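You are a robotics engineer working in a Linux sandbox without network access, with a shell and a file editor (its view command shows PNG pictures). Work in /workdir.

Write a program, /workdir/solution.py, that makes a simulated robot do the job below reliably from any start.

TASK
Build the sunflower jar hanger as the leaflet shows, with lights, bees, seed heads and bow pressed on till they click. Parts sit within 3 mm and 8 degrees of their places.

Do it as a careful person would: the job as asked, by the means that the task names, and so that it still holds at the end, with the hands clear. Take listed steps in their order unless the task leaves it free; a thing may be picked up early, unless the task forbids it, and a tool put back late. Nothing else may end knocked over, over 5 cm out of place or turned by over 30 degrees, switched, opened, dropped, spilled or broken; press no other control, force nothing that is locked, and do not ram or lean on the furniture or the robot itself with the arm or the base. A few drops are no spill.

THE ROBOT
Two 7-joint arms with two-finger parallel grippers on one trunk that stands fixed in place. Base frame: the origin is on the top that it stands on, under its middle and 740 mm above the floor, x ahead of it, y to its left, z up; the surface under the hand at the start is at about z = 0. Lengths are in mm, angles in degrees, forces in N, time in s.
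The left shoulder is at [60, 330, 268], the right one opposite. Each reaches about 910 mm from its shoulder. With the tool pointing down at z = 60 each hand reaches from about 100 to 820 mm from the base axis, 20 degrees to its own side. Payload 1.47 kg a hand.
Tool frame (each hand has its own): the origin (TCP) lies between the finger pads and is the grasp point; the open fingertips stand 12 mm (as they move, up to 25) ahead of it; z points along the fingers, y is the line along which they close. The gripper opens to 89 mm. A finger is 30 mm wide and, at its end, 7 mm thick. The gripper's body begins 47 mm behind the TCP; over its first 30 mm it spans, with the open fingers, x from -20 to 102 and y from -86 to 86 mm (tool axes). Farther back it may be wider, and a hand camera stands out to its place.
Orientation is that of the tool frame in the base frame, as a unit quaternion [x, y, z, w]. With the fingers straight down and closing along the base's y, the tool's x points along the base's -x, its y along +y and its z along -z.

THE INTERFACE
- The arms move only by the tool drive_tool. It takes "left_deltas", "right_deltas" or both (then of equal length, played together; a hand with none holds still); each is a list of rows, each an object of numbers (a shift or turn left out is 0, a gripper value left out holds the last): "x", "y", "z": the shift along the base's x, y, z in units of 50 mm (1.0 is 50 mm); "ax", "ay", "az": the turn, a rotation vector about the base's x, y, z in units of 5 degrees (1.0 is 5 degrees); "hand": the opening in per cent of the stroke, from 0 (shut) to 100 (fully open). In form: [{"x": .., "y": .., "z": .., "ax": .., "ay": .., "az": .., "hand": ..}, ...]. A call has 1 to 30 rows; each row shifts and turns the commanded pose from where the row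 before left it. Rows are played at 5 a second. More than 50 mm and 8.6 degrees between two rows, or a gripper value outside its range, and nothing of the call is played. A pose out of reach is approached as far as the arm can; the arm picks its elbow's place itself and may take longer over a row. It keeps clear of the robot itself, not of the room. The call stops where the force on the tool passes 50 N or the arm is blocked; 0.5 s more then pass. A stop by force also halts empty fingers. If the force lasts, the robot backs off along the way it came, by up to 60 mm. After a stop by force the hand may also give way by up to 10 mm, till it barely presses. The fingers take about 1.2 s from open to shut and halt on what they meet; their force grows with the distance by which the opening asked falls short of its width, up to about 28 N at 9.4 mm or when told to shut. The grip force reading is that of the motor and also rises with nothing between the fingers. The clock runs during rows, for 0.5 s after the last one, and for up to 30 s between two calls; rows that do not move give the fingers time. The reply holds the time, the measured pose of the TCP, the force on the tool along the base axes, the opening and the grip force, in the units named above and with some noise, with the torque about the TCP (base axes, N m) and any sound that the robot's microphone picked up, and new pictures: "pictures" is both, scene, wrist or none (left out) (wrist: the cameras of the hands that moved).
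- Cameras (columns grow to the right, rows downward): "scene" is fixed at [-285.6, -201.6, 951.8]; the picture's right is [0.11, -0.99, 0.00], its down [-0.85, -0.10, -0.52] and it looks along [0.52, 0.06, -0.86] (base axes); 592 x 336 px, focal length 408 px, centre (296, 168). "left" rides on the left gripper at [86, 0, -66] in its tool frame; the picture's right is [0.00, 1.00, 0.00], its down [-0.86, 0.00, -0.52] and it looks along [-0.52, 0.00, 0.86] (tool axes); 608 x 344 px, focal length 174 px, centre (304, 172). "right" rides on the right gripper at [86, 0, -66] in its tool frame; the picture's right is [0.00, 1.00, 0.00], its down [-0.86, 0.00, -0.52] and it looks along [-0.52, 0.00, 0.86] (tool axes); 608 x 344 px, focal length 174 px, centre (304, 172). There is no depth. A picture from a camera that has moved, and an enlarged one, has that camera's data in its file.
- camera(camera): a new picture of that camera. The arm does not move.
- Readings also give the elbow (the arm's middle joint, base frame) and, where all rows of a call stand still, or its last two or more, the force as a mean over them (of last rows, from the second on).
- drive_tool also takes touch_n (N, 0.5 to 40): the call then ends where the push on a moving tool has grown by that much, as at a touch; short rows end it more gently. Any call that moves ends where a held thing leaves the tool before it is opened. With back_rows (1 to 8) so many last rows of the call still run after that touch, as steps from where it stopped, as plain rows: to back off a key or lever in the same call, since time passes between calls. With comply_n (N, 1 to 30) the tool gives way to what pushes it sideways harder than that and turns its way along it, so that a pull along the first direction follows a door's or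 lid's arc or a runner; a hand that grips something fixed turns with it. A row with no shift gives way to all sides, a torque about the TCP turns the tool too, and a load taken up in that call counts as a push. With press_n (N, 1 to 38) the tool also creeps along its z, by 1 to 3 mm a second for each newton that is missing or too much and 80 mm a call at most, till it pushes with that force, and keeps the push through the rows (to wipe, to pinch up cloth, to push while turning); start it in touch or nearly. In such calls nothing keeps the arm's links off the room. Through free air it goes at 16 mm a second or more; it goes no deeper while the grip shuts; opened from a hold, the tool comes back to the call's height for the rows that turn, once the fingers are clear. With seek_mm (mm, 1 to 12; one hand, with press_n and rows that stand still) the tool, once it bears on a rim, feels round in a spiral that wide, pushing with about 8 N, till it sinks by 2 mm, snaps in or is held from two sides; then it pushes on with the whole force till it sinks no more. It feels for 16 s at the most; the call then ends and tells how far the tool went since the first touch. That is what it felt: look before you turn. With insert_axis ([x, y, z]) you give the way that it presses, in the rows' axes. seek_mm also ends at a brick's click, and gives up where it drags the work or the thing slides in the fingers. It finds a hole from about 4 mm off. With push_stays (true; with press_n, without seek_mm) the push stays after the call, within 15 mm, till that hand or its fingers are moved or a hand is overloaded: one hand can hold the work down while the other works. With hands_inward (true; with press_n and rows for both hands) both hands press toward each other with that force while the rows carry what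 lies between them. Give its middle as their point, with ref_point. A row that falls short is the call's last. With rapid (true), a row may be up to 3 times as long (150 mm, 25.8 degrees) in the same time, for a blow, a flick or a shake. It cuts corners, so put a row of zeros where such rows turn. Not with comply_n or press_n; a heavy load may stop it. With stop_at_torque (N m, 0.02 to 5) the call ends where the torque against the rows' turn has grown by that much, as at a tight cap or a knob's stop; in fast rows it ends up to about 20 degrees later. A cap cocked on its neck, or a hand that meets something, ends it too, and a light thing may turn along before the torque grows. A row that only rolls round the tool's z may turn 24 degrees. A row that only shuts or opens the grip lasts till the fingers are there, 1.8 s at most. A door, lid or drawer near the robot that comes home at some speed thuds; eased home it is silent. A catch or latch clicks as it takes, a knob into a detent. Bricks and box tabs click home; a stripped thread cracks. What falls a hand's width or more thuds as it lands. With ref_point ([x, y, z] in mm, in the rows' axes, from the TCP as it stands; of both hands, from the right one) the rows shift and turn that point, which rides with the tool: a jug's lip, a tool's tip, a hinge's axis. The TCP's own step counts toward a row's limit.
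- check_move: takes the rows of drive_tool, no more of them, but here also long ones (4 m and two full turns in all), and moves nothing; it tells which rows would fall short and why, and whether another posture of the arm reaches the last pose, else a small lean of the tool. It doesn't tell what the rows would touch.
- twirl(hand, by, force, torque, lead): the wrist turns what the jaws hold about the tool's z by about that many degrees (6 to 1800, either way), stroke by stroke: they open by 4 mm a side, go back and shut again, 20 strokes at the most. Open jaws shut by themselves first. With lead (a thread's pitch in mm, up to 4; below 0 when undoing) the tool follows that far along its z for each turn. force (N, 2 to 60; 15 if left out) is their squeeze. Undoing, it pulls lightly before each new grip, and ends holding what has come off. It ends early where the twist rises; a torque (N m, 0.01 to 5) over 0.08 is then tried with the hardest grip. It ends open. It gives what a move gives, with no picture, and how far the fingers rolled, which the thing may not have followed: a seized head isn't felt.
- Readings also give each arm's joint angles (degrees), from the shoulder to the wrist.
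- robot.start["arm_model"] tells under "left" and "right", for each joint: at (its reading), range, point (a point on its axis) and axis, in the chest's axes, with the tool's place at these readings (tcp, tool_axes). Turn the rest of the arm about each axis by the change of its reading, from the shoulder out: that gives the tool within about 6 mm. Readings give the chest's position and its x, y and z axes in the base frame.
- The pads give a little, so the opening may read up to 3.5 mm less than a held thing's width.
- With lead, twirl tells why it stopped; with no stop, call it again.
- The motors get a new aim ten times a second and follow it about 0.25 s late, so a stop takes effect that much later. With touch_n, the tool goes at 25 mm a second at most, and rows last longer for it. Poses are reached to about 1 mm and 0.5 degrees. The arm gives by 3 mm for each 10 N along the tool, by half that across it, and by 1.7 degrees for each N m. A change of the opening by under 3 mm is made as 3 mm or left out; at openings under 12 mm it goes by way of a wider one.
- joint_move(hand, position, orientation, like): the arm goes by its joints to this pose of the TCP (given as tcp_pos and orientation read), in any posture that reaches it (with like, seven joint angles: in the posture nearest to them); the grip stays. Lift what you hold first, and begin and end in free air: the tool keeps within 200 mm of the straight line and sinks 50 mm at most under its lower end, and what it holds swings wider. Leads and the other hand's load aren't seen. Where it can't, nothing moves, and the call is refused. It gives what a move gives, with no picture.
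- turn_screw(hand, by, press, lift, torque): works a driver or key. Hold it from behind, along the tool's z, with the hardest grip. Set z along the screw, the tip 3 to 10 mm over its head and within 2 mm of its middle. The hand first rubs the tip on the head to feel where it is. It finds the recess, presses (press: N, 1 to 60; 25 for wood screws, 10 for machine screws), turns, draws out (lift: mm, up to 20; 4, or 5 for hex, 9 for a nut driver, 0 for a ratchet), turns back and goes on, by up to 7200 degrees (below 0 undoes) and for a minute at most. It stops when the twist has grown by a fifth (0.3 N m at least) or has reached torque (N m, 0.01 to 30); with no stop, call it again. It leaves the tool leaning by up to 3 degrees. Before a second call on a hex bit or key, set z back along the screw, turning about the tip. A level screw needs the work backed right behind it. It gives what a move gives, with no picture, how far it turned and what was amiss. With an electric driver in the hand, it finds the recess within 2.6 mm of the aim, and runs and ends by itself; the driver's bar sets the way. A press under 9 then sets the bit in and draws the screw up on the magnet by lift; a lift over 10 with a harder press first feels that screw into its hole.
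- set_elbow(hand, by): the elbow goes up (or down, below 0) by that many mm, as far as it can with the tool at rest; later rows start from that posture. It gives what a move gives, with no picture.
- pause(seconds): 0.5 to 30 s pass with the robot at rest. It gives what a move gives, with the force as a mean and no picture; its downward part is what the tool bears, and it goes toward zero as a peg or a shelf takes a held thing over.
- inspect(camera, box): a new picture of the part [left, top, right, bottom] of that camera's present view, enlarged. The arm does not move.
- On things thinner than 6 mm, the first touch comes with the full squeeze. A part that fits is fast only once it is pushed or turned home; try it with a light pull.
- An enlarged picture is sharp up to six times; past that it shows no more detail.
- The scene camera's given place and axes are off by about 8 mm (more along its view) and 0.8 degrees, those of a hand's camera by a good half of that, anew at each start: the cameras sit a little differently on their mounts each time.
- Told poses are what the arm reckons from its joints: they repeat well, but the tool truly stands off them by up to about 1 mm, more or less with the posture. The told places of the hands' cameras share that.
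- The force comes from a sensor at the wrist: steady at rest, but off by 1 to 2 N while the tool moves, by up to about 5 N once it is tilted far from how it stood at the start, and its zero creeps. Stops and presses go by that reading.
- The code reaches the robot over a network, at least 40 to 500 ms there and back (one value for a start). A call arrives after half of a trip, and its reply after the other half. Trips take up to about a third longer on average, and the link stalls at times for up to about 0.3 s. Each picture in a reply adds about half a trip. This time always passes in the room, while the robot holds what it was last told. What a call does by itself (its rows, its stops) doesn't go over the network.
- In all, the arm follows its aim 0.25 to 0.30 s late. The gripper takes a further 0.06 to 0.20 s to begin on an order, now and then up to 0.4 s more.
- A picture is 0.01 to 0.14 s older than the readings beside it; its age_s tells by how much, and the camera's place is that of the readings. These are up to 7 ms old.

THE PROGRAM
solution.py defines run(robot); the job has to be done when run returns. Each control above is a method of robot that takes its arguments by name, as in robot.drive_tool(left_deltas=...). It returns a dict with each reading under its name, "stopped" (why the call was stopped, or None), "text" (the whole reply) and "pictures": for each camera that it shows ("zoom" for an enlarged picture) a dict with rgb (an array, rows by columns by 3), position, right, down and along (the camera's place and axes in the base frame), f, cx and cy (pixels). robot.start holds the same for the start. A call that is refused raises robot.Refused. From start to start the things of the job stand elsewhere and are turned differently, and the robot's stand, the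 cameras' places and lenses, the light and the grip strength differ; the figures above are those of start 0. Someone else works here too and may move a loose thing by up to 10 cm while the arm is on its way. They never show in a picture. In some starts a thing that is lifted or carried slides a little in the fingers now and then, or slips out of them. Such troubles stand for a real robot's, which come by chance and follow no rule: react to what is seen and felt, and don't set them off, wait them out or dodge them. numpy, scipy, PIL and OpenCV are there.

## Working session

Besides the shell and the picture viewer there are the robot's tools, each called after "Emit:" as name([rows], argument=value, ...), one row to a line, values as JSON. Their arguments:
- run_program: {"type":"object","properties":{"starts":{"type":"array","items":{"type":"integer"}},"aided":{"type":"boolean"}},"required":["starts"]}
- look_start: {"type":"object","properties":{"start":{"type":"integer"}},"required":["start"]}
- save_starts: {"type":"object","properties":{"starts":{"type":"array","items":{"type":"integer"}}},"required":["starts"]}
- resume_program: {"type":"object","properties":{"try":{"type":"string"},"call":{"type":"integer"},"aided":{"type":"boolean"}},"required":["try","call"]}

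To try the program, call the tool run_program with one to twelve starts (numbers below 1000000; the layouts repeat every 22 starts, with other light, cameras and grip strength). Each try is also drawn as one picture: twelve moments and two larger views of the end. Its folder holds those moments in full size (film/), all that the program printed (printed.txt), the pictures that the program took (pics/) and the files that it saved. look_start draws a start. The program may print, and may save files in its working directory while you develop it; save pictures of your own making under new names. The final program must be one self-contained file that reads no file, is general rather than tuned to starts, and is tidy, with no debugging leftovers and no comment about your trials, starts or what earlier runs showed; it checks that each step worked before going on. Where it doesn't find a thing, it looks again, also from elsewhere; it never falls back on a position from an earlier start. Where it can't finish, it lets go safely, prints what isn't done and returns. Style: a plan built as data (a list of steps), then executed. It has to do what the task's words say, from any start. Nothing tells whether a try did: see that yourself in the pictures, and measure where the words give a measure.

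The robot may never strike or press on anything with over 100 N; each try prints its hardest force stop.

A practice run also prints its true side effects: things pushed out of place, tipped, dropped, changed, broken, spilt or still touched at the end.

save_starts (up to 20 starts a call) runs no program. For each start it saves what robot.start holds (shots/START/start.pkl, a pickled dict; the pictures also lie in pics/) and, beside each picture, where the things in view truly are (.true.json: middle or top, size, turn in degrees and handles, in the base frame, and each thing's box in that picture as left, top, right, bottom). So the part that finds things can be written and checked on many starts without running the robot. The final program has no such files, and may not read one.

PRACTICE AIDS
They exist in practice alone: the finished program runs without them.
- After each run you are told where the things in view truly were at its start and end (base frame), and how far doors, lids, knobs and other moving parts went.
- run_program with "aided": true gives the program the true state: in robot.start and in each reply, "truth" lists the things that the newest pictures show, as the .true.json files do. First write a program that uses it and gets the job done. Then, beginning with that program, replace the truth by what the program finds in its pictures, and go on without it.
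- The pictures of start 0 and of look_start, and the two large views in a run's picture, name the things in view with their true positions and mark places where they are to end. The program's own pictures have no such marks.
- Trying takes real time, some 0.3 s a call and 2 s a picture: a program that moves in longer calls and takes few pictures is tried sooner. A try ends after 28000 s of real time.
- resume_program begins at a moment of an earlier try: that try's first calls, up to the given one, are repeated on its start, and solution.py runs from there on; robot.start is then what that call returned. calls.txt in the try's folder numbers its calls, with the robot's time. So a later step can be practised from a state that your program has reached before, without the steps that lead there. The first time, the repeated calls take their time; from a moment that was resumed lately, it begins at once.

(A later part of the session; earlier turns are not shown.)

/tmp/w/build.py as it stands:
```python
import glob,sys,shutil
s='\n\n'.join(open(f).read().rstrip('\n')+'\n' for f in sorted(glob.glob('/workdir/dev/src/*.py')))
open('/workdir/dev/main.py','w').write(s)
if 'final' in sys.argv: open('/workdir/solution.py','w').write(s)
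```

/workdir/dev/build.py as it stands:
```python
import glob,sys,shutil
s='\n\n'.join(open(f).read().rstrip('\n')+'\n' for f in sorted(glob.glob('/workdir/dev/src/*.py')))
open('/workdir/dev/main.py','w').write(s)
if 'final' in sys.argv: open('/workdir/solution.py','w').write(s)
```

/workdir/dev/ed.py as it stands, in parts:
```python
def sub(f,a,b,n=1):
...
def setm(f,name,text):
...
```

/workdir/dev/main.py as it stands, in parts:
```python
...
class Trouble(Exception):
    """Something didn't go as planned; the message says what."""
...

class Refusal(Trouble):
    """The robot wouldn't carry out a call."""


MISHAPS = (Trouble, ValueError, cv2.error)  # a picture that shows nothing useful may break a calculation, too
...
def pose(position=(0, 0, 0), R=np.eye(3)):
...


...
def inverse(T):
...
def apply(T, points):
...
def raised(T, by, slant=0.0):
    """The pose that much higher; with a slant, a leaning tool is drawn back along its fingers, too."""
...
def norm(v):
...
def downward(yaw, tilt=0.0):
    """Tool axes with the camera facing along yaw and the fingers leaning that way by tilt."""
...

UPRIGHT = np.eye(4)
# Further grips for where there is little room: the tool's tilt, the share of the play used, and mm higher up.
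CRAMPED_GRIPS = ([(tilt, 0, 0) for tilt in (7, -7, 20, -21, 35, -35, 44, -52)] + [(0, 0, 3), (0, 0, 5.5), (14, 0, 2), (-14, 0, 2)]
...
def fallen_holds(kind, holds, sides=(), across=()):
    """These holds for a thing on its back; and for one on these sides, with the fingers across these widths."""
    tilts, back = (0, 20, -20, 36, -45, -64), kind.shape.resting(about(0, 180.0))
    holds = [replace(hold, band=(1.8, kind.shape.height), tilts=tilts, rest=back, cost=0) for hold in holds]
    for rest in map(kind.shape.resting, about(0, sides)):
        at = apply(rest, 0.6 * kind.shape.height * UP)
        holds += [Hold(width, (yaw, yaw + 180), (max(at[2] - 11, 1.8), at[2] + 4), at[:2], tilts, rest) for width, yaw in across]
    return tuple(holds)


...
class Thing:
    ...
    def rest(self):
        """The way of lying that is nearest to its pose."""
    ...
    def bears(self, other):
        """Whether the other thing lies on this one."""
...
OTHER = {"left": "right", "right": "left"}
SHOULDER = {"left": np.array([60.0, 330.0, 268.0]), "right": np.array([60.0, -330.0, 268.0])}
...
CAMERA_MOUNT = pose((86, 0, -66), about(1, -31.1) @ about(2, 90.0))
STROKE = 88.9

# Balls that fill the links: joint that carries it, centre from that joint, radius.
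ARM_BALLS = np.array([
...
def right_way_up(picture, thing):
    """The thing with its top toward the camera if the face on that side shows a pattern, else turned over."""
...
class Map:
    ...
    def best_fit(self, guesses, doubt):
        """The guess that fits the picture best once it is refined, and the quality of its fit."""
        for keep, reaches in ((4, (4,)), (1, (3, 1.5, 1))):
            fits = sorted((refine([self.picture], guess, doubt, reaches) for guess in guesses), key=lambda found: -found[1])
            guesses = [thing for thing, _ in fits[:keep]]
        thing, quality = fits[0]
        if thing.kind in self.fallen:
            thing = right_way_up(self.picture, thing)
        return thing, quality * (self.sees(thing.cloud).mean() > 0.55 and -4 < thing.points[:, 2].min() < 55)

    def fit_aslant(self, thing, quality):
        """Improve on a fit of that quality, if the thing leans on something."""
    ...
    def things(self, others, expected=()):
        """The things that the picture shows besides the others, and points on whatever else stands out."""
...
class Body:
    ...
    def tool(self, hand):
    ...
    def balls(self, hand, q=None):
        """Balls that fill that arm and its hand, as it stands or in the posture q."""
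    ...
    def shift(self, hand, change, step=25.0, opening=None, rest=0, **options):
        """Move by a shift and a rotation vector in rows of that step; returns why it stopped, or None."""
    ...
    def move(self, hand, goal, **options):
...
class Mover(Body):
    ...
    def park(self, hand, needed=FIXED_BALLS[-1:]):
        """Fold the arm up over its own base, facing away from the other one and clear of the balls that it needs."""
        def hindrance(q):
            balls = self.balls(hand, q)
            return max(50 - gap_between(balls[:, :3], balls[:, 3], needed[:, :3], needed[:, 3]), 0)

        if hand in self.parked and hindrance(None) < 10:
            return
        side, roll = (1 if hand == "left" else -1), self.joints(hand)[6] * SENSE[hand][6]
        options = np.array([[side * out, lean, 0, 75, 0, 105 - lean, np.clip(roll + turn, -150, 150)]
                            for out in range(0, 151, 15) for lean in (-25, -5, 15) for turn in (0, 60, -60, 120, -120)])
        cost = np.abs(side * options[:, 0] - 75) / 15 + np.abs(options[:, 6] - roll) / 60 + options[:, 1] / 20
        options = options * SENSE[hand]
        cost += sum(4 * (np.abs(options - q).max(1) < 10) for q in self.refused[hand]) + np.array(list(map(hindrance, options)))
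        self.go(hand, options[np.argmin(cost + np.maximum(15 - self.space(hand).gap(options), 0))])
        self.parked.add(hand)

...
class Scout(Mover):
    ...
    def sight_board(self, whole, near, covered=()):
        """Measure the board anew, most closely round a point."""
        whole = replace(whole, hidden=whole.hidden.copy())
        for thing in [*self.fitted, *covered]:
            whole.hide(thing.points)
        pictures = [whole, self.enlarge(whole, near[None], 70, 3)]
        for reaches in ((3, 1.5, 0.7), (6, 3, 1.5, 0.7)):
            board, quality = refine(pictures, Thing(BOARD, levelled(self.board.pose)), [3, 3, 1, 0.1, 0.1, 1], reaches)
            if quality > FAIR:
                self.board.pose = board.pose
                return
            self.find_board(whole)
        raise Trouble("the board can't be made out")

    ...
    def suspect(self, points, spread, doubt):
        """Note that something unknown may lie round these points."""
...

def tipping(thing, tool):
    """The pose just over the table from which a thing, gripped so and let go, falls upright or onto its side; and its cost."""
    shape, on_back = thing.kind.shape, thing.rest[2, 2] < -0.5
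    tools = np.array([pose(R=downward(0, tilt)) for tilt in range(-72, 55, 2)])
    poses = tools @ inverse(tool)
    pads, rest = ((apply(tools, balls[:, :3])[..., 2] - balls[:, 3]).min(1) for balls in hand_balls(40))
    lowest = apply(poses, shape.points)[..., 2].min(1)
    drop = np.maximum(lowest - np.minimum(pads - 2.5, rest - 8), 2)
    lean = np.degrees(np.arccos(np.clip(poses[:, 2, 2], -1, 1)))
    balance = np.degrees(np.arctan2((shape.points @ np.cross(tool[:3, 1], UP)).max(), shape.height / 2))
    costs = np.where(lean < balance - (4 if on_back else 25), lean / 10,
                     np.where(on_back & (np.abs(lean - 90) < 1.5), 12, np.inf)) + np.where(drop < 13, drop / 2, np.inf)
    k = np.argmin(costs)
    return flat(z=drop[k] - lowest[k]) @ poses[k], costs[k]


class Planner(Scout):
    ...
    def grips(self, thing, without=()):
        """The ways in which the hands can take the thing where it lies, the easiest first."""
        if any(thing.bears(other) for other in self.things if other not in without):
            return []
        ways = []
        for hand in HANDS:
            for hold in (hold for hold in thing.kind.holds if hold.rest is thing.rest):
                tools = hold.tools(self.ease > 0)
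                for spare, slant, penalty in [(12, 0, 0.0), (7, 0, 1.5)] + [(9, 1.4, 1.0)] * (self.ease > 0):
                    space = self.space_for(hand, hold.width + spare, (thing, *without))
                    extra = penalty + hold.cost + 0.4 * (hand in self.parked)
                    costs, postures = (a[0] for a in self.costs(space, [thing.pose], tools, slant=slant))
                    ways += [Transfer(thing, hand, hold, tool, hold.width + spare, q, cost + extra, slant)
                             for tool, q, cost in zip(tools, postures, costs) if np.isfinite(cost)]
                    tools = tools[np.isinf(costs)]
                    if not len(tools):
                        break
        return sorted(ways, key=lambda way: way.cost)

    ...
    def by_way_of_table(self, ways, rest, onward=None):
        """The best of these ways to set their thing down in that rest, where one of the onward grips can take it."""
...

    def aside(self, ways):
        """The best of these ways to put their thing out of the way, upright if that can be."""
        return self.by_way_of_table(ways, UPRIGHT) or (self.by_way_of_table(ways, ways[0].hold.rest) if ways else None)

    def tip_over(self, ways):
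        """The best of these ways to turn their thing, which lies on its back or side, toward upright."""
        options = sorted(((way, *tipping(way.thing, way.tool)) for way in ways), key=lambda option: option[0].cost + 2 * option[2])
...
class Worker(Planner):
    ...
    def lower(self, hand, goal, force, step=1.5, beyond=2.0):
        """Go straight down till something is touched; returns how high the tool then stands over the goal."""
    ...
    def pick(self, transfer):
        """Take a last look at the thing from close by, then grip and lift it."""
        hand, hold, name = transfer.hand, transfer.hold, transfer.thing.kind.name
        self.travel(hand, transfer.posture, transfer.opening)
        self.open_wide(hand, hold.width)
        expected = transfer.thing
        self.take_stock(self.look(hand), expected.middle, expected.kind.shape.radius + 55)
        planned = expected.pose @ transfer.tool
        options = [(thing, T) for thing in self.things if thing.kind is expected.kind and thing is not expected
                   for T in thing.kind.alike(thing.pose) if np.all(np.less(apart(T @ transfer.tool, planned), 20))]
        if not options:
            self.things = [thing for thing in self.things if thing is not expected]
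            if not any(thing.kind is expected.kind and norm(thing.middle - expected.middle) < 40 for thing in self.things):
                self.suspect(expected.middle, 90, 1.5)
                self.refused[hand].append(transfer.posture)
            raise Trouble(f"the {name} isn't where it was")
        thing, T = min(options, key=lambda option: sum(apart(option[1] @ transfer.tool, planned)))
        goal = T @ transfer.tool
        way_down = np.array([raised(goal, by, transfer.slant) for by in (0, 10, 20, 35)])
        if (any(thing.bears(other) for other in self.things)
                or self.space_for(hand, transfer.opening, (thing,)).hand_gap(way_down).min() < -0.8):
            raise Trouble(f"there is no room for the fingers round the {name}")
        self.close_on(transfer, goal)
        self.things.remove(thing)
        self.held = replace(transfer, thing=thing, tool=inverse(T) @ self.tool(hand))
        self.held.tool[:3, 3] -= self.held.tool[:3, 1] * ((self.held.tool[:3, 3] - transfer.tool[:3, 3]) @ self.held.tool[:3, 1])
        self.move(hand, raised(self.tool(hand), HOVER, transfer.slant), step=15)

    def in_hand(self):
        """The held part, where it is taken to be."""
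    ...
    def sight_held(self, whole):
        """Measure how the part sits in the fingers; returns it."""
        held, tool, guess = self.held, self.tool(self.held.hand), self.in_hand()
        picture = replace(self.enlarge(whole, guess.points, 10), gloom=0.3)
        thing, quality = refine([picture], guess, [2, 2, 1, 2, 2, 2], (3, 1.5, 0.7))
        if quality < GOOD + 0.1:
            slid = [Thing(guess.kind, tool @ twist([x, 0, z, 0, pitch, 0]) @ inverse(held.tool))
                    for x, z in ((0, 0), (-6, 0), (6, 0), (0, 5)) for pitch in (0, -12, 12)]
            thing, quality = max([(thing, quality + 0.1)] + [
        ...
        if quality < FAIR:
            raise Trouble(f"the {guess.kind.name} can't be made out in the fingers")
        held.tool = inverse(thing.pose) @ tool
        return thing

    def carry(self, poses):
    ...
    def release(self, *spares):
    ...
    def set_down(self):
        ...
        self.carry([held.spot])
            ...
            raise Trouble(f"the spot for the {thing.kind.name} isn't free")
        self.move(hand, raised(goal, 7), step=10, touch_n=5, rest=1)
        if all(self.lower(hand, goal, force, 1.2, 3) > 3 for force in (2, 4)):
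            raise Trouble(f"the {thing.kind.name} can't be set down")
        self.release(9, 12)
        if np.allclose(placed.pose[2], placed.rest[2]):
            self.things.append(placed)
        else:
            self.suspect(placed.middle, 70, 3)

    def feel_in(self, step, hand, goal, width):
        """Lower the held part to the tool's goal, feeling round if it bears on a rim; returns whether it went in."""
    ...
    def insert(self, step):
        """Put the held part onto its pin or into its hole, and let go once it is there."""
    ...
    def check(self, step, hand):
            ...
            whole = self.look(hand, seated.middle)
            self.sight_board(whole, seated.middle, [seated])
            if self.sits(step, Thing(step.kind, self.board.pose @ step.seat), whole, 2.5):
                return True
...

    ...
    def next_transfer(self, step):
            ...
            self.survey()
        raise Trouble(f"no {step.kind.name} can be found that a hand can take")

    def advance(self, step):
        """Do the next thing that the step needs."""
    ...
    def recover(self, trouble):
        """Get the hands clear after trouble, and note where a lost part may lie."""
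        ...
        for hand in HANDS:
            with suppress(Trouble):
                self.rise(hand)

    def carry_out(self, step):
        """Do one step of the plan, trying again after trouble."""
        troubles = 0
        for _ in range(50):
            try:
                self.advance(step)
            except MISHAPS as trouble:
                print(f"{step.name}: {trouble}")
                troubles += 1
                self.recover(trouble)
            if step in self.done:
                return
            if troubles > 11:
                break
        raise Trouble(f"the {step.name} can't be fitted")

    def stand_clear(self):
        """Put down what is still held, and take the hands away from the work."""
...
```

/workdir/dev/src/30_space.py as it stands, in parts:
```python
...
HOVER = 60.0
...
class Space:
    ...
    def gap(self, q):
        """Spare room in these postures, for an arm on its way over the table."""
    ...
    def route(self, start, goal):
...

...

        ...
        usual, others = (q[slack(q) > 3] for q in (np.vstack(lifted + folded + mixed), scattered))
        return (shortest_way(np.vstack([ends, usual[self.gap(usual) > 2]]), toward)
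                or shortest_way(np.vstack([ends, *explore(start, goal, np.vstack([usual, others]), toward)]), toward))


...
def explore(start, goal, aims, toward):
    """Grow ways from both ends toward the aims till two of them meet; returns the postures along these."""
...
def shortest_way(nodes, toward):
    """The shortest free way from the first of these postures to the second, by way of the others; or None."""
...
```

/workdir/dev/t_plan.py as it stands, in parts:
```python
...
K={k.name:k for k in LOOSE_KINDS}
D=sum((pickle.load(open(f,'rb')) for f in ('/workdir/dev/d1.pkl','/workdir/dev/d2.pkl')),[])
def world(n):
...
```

```bash
cd /workdir/dev; cat > /tmp/e.py <<'E'
import sys; sys.path.insert(0,'/workdir/dev')
from ed import *
sub('30','''        return (shortest_way(np.vstack([ends, usual[self.gap(usual) > 2]]), toward)
                or shortest_way(np.vstack([ends, *explore(start, goal, np.vstack([usual, others]), toward)]), toward))
''','''        way = shortest_way(np.vstack([ends, usual[self.gap(usual) > 2]]), toward)
        for aims in np.array_split(others, 4):
            way = way or shortest_way(np.vstack([ends, *explore(start, goal, [*usual, *aims], toward)]), toward)
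        return way
''')
sub('70','''        side, roll = (1 if''','''        if min(norm(ball[:3] - SHOULDER[hand]) - ball[3] for ball in self.balls(OTHER[hand])) < 150:
            self.park(OTHER[hand])
        side, roll = (1 if''')
sub('20','STROKE = 88.9\n','')
sub('10','UPRIGHT = np.eye(4)\n','STROKE = 88.9\nUPRIGHT = np.eye(4)\n')
sub('10','''tilts=tilts, rest=back, cost=0) for hold in holds]''','''tilts=tilts, rest=back, cost=0)
             for hold in holds if hold.width < STROKE]''')
sub('80','''            for hold in (hold for hold in thing.kind.holds if hold.rest is thing.rest):
                tools = hold.tools(self.ease > 0)''','''            for hold in (hold for hold in thing.kind.holds if hold.rest[2, :3] @ thing.pose[2, :3] > 0.3):
                tools = hold.tools(self.ease > 0)''')
setm('80','aside','''
    def aside(self, ways):
        """The best of these ways to put their thing out of the way: upright, else as it lay, else as it hangs."""
        rests = [UPRIGHT, ways[0].hold.rest, hanging(ways[0])] if ways else []
        return next(filter(None, (self.by_way_of_table(ways, rest) for rest in rests)), None)
''')
sub('80','''def tipping(thing, tool):''','''def hanging(way):
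    """The pose of a held thing when the fingers point straight down, and it or they reach the table."""
    T = pose(R=downward(0)) @ inverse(way.tool)
    return raised(T, max(-apply(T, way.thing.kind.shape.points)[:, 2].min(), 27))


def tipping(thing, tool):''')
sub('90','''        self.move(hand, raised(goal, 7), step=10, touch_n=5, rest=1)
        if all(self.lower(hand, goal, force, 1.2, 3) > 3 for force in (2, 4)):
            raise Trouble(f"the {thing.kind.name} can't be set down")
        self.release(9, 12)
        if np.allclose(placed.pose[2], placed.rest[2]):
            self.things.append(placed)
        else:
''','''        self.move(hand, raised(goal, 7), step=10, touch_n=5, rest=1)
        too_high = all(self.lower(hand, goal, force, 1.2, 3) > 3 for force in (2, 4))
        if too_high and held.troubles < 2:
            raise Trouble(f"the {thing.kind.name} can't be set down")
        self.release(9, 12)
        if np.allclose(placed.pose[2], placed.rest[2]) and not too_high:
            self.things.append(placed)
        else:
            self.fallen.add(thing.kind)
''')
sub('90','''        held.tool = inverse(thing.pose) @ tool
        return thing
''','''        if thing.kind in self.fallen:
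            thing = right_way_up(picture, thing)
        held.tool = inverse(thing.pose) @ tool
        return thing
''')
sub('90','''            self.sight_board(whole, seated.middle, [seated])
''','''            with suppress(Trouble):
                self.sight_board(whole, seated.middle, [seated])
''')
sub('75','for thing in [*self.fitted, *covered]:','for thing in [*self.fitted, *self.things, *covered]:')
sub('90','''        self.move(hand, raised(self.tool(hand), HOVER, transfer.slant), step=15)

''','''        if self.board.bears(thing) and self.shift(hand, [0, 0, 32], step=4, touch_n=4):
            self.move(hand, goal, step=4, touch_n=10)
            self.release(8)
            self.refused[hand].append(transfer.posture)
            self.suspect(thing.middle, 60, 2)
            raise Trouble(f"the {name} is caught on the board")
        self.move(hand, raised(goal, HOVER, transfer.slant), step=15)

''')
setm('90','carry_out','''
    def carry_out(self, step):
        """Do one step of the plan, trying again after trouble."""
        troubles = 0
        for _ in range(70):
            try:
                self.advance(step)
            except MISHAPS as trouble:
                print(f"{step.name}: {trouble}")
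                troubles += 7 if isinstance(trouble, Missing) else 1
                self.recover(trouble)
            if step in self.done:
                return
            if troubles > 20:
                break
        raise Trouble(f"the {step.name} can't be fitted")
''')
sub('90','''raise Trouble(f"no {step.kind.name} can be found''','''raise Missing(f"no {step.kind.name} can be found''')
sub('00','''class Refusal(Trouble):''','''class Missing(Trouble):
    """A long search has turned up no part that a hand can take."""


class Refusal(Trouble):''')
E
python3 /tmp/e.py; python3 build.py; python3 t_route.py | cut -c1-20,120-; cat allplan.sh; cat t_plan.py | head -40
```

```text
031_start0/st/0288 l [(4, 1.9), (4, 2.0), (4, 1.9), (5, 2.3)] 1.0s
031_start0/st/0777 l] [(5, 2.6), None, None, (4, 2.4)] 3.6s
031_start0/st/0782 r0]] [(4, 1.9), None, (5, 1.9), None] 4.5s
031_start0/st/0797 r [(4, 2.2), (5, 2.3), None, None] 8.1s
031_start0/st/0798 r] [(4, 1.8), None, None, None] 5.8s
031_start4/st/0275 l [(7, 1.8), (5, 1.5), (5, 1.5), (5, 1.3)] 2.0s
031_start4/st/0289 l [(5, 2.1), (5, 1.6), (4, 1.4), (4, 1.5)] 3.7s
031_start4/st/0290 l [(5, 1.5), (5, 1.5), (5, 1.5), (4, 1.3)] 2.5s
cd /workdir/dev; export OMP_NUM_THREADS=1 OPENBLAS_NUM_THREADS=1; (python3 t_plan.py 0 1 2 3 4 5 6 7 8 9 10 > /tmp/p1.txt 2>&1 &  python3 t_plan.py 11 12 13 14 15 16 17 18 19 20 21 > /tmp/p2.txt 2>&1; wait); cat /tmp/p1.txt /tmp/p2.txt | sed -E 's/ [01]s//g; s/ +/ /g' | python3 -c "
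import sys,re
for l in sys.stdin:
    p=l.strip().split('; '); h=' '.join(p[0].split(' ')[:2]); p[0]=' '.join(p[0].split(' ')[2:])
    print(h,'; '.join(x for x in p if '!!' in x or 'EASE' in x or 'rror' in x or 'via' in x and not x.startswith('light') or re.search(r'c(1\d)\.',x)))"
from surv import *
K={k.name:k for k in LOOSE_KINDS}
D=sum((pickle.load(open(f,'rb')) for f in ('/workdir/dev/d1.pkl','/workdir/dev/d2.pkl')),[])
def world(n):
    L=load(n); w=Worker(Fake(n)); w.leaflet=L['leaflet']; w.board=Thing(BOARD,L['board']); w.lay_out_cells(); w.seen[:]=True
    for d in [d for d in D if d['n']==n][::-1]:
        for name,P in d['things']:
            t=Thing(K[name],P)
            cnt=sum(o.kind is t.kind for o in w.things)
            if cnt<{'leaf':3,'bee':3,'light':5}.get(name,1) and all(norm(t.middle-o.middle)>(12 if t.kind is not o.kind else 25) or (t.bears(o) or o.bears(t)) for o in w.things): w.things.append(t)
    return w
if __name__=='__main__':
  for n in map(int,sys.argv[1:]):
    w=world(n); out=[]; t00=time.time()
    cr=[st for st in PLAN if w.crampedness(st,np.zeros(3))]
    if cr:
        sh=w.plan_slide(cr); ways=w.grips(w.board); out.append(f'x x; EASE SLIDE {[(st.name,round(float(w.crampedness(st,0*sh)),1),round(float(w.crampedness(st,sh)),1)) for st in cr]} {sh[:2].round()} grips {len(ways)} room {cKDTree(w.obstacles((w.board,))[:,:2]).query(w.board.cloud[:,:2]+sh[:2])[0].min():.0f}'); w.board.pose=pose(sh)@w.board.pose
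    for step in PLAN:
        for k in range(4):
            t0=time.time(); tr=w.plan(step); dt=time.time()-t0
            if tr is None:
                out.append(f'!!{step.name} NONE ({[np.round(t.middle[:2]).tolist() for t in w.things if t.kind is step.kind]}) {dt:.0f}s'); w.done.append(step); break
            w.things.remove(tr.thing); w.ease and out.append(f'EASE {step.name} c{tr.cost:.1f}')
            tilt=lean_of(tr.thing.pose@tr.tool)
            if tr.spot is None:
                if tr.cost>9 or dt>5 or tilt>20: out.append(f'{step.name} {tr.hand[0]} c{tr.cost:.1f} tilt{tilt:.0f} {dt:.0f}s')
                if step.clicks:
                    h,g,q=w.plan_press(step,tr.hand)
                    if lean_of(g)>1 or w.ease: out.append(f'EASE{w.ease} press {step.name} {h[0]} t{lean_of(g):.0f}')
                w.done.append(step); break
            if step.kind is not LIGHT or k>0 or dt>8 or tr.thing.kind is not LIGHT: out.append(f'{step.name}: via({tr.thing.kind.name} {tr.hand[0]} c{tr.cost:.1f} tilt{tilt:.0f} {np.round(tr.thing.middle[:2])}->{np.round(tr.spot[:2,3])} {dt:.0f}s)')
            w.things.append(Thing(tr.thing.kind,tr.spot))
        else: out.append(f'!!{step.name} LOOP'); w.done.append(step)
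    print(n,'%.0fs'%(time.time()-t00),'; '.join(out),flush=True)
```

```bash
cd /workdir; ls; ls dev dev/src; wc -l dev/src/*.py; cat dev/t_route.py
```

```text
dev
pics
runs
shots
solution.py
start0
v
dev:
__pycache__
allplan.sh
ba.py
ba0.npy
base.py
boardtop.py
build.py
cal.pkl
d1.pkl
d2.pkl
dbg.py
drops.py
ed.py
exp.py
exp2.py
final_v1.py
kin.py
kit.py
lab.pkl
leaflets.pkl
lows.py
main.py
mont.py
probe_all.pkl
raw.py
show.py
src
sumr.py
surv.py
t_bias.py
t_bow.py
t_cal.py
t_det.py
t_det2.py
t_det3.py
t_dim.py
t_fall.py
t_feat.py
t_give.py
t_hand.py
t_leaflet.py
t_miss.py
t_paint.py
t_parts.py
t_parts2.py
t_pat.py
t_plan.py
t_probe.py
t_probe2.py
t_ref.py
t_rough.py
t_route.py
t_stock.py
t_tune.py
t_v.py
t_why.py
truthall.py
wrapper.py
x_drop.py
x_flip.py

dev/src:
00_head.py
10_shapes.py
20_arm.py
30_space.py
40_picture.py
45_fit.py
50_finding.py
60_body.py
70_mover.py
75_scout.py
80_planner.py
90_worker.py
95_run.py
   125 dev/src/00_head.py
   335 dev/src/10_shapes.py
   121 dev/src/20_arm.py
   197 dev/src/30_space.py
   183 dev/src/40_picture.py
   100 dev/src/45_fit.py
   200 dev/src/50_finding.py
   126 dev/src/60_body.py
    89 dev/src/70_mover.py
   155 dev/src/75_scout.py
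   221 dev/src/80_planner.py
   347 dev/src/90_worker.py
    27 dev/src/95_run.py
  2226 total
from dbg import *
def cases():
    for tr in sorted(glob.glob('/workdir/runs/03[13]_*/trace.txt')):
        seen=set()
        for l in open(tr):
            if 'TROUBLE' in l and 'no free way' in l:
                n=int(l[1:].split()[0]); hand=l.split()[-2]
                if n in seen: continue
                seen.add(n); yield tr[:-9]+f'st/{n:04d}_trouble.pkl',hand
if __name__=='__main__':
  for f,hand in cases():
    w=restore(f); q=w.refused[hand][-1]; s=w.space(hand); ends=np.array([w.joints(hand),q]); T=chain(hand,ends)[2]; t0=time.time()
    ok=[s.route(ends[0],q) for _ in range(4)]
    print(f[14:-12],hand,'arm',r1(s.arm_gap(ends)),'hand',r1(s.hand_gap(T)),'h',r1(s.height(T)-25,0),r1(T[:,:3,3],0),[o and (len(o),round(float(joint_distance(np.array(o[1:]),np.array(o[:-1])).sum()/joint_distance(*ends)),1)) for o in ok],'%.1fs'%((time.time()-t0)/4))
```

```bash
cd /workdir; cat dev/src/70_mover.py
```

```text
class Mover(Body):
    """Takes the hands from place to place without touching anything."""

    def __init__(self, robot):
        super().__init__(robot)
        self.leaflet, self.parked, self.ease = None, set(), 0.0
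        self.refused = {hand: [] for hand in HANDS}

    def obstacles(self, without):
        return np.zeros((0, 3))

    def load(self, hand):
        return None

    def space(self, hand):
        """The room for that arm as things are now."""
        return Space(hand, self.leaflet, self.balls(OTHER[hand]), self.obstacles(()), self.opening(hand),
                     self.load(hand), self.refused[hand])

    def space_for(self, hand, opening, without=()):
        """The room for that arm with that opening, once the other one has made way."""
        shoulder = np.array([[*SHOULDER[OTHER[hand]], 70]])
        return Space(hand, self.leaflet, shoulder, self.obstacles(without), opening, None, self.refused[hand], self.ease)

    def go(self, hand, q):
        """Move the arm to that posture by a free way."""
        way = self.space(hand).route(self.joints(hand), q)
        try:
            if way is None:
                raise Trouble(f"there is no free way for the {hand} arm")
            self.parked.discard(hand)
            for a, b in zip(way, way[1:]):
                for leg in short_legs(hand, a, b):
                    stopped = self.swing(hand, leg)
                    if stopped:
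                        raise Trouble(f"the {hand} arm was stopped on its way: {stopped}")
        except Dropped:
            raise
        except Trouble:
            self.refused[hand].append(q)
            raise

    def travel(self, hand, q, opening=None):
        """Get the other arm out of the way, set the fingers and go to that posture."""
        self.park(OTHER[hand], np.vstack([self.balls(hand, q) - [0, 0, down, 0] for down in (0, HOVER)]))
        if opening is not None and abs(self.opening(hand) - opening) > 2:
            self.grip(hand, opening)
        self.go(hand, q)

    def rise(self, hand):
        """Lift a hand that stands low straight up, clear of the work."""
        height = self.space(hand).height(self.tool(hand))
        if height < HOVER - 5:
            self.shift(hand, [0, 0, HOVER + 5 - height], step=15)

    def park(self, hand, needed=FIXED_BALLS[-1:]):
        """Fold the arm up over its own base, facing away from the other one and clear of the balls that it needs."""
        def hindrance(q):
            balls = self.balls(hand, q)
            return max(50 - gap_between(balls[:, :3], balls[:, 3], needed[:, :3], needed[:, 3]), 0)

        if hand in self.parked and hindrance(None) < 10:
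            return
        if min(norm(ball[:3] - SHOULDER[hand]) - ball[3] for ball in self.balls(OTHER[hand])) < 150:
            self.park(OTHER[hand])
        side, roll = (1 if hand == "left" else -1), self.joints(hand)[6] * SENSE[hand][6]
        options = np.array([[side * out, lean, 0, 75, 0, 105 - lean, np.clip(roll + turn, -150, 150)]
                            for out in range(0, 151, 15) for lean in (-25, -5, 15) for turn in (0, 60, -60, 120, -120)])
        cost = np.abs(side * options[:, 0] - 75) / 15 + np.abs(options[:, 6] - roll) / 60 + options[:, 1] / 20
        options = options * SENSE[hand]
        cost += sum(4 * (np.abs(options - q).max(1) < 10) for q in self.refused[hand]) + np.array(list(map(hindrance, options)))
        self.go(hand, options[np.argmin(cost + np.maximum(15 - self.space(hand).gap(options), 0))])
        self.parked.add(hand)

    def view(self, hand, point, distance, slopes=(0, 15, 30), yaws=AROUND):
        """Aim the hand's camera at the point, as steeply as can be; returns whether that was possible."""
        options = [(yaw, slope) for slope in slopes for yaw in yaws]
        tools = []
        for yaw, slope in options:
            R = downward(yaw, slope - 31.1)
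            tools.append(pose(point - R @ (CAMERA_MOUNT[:3, 3] + distance * CAMERA_MOUNT[:3, 2]), R))
        costs, q = self.space_for(hand, STROKE).reach(tools, self.joints(hand), rise=0)
        costs += np.abs(np.array(options)[:, 1]) / 30
        if np.isinf(costs.min()):
            return False
        self.travel(hand, q[np.argmin(costs)])
        if self.opening(hand) < STROKE - 5:
            self.grip(hand, STROKE)
        return True
```

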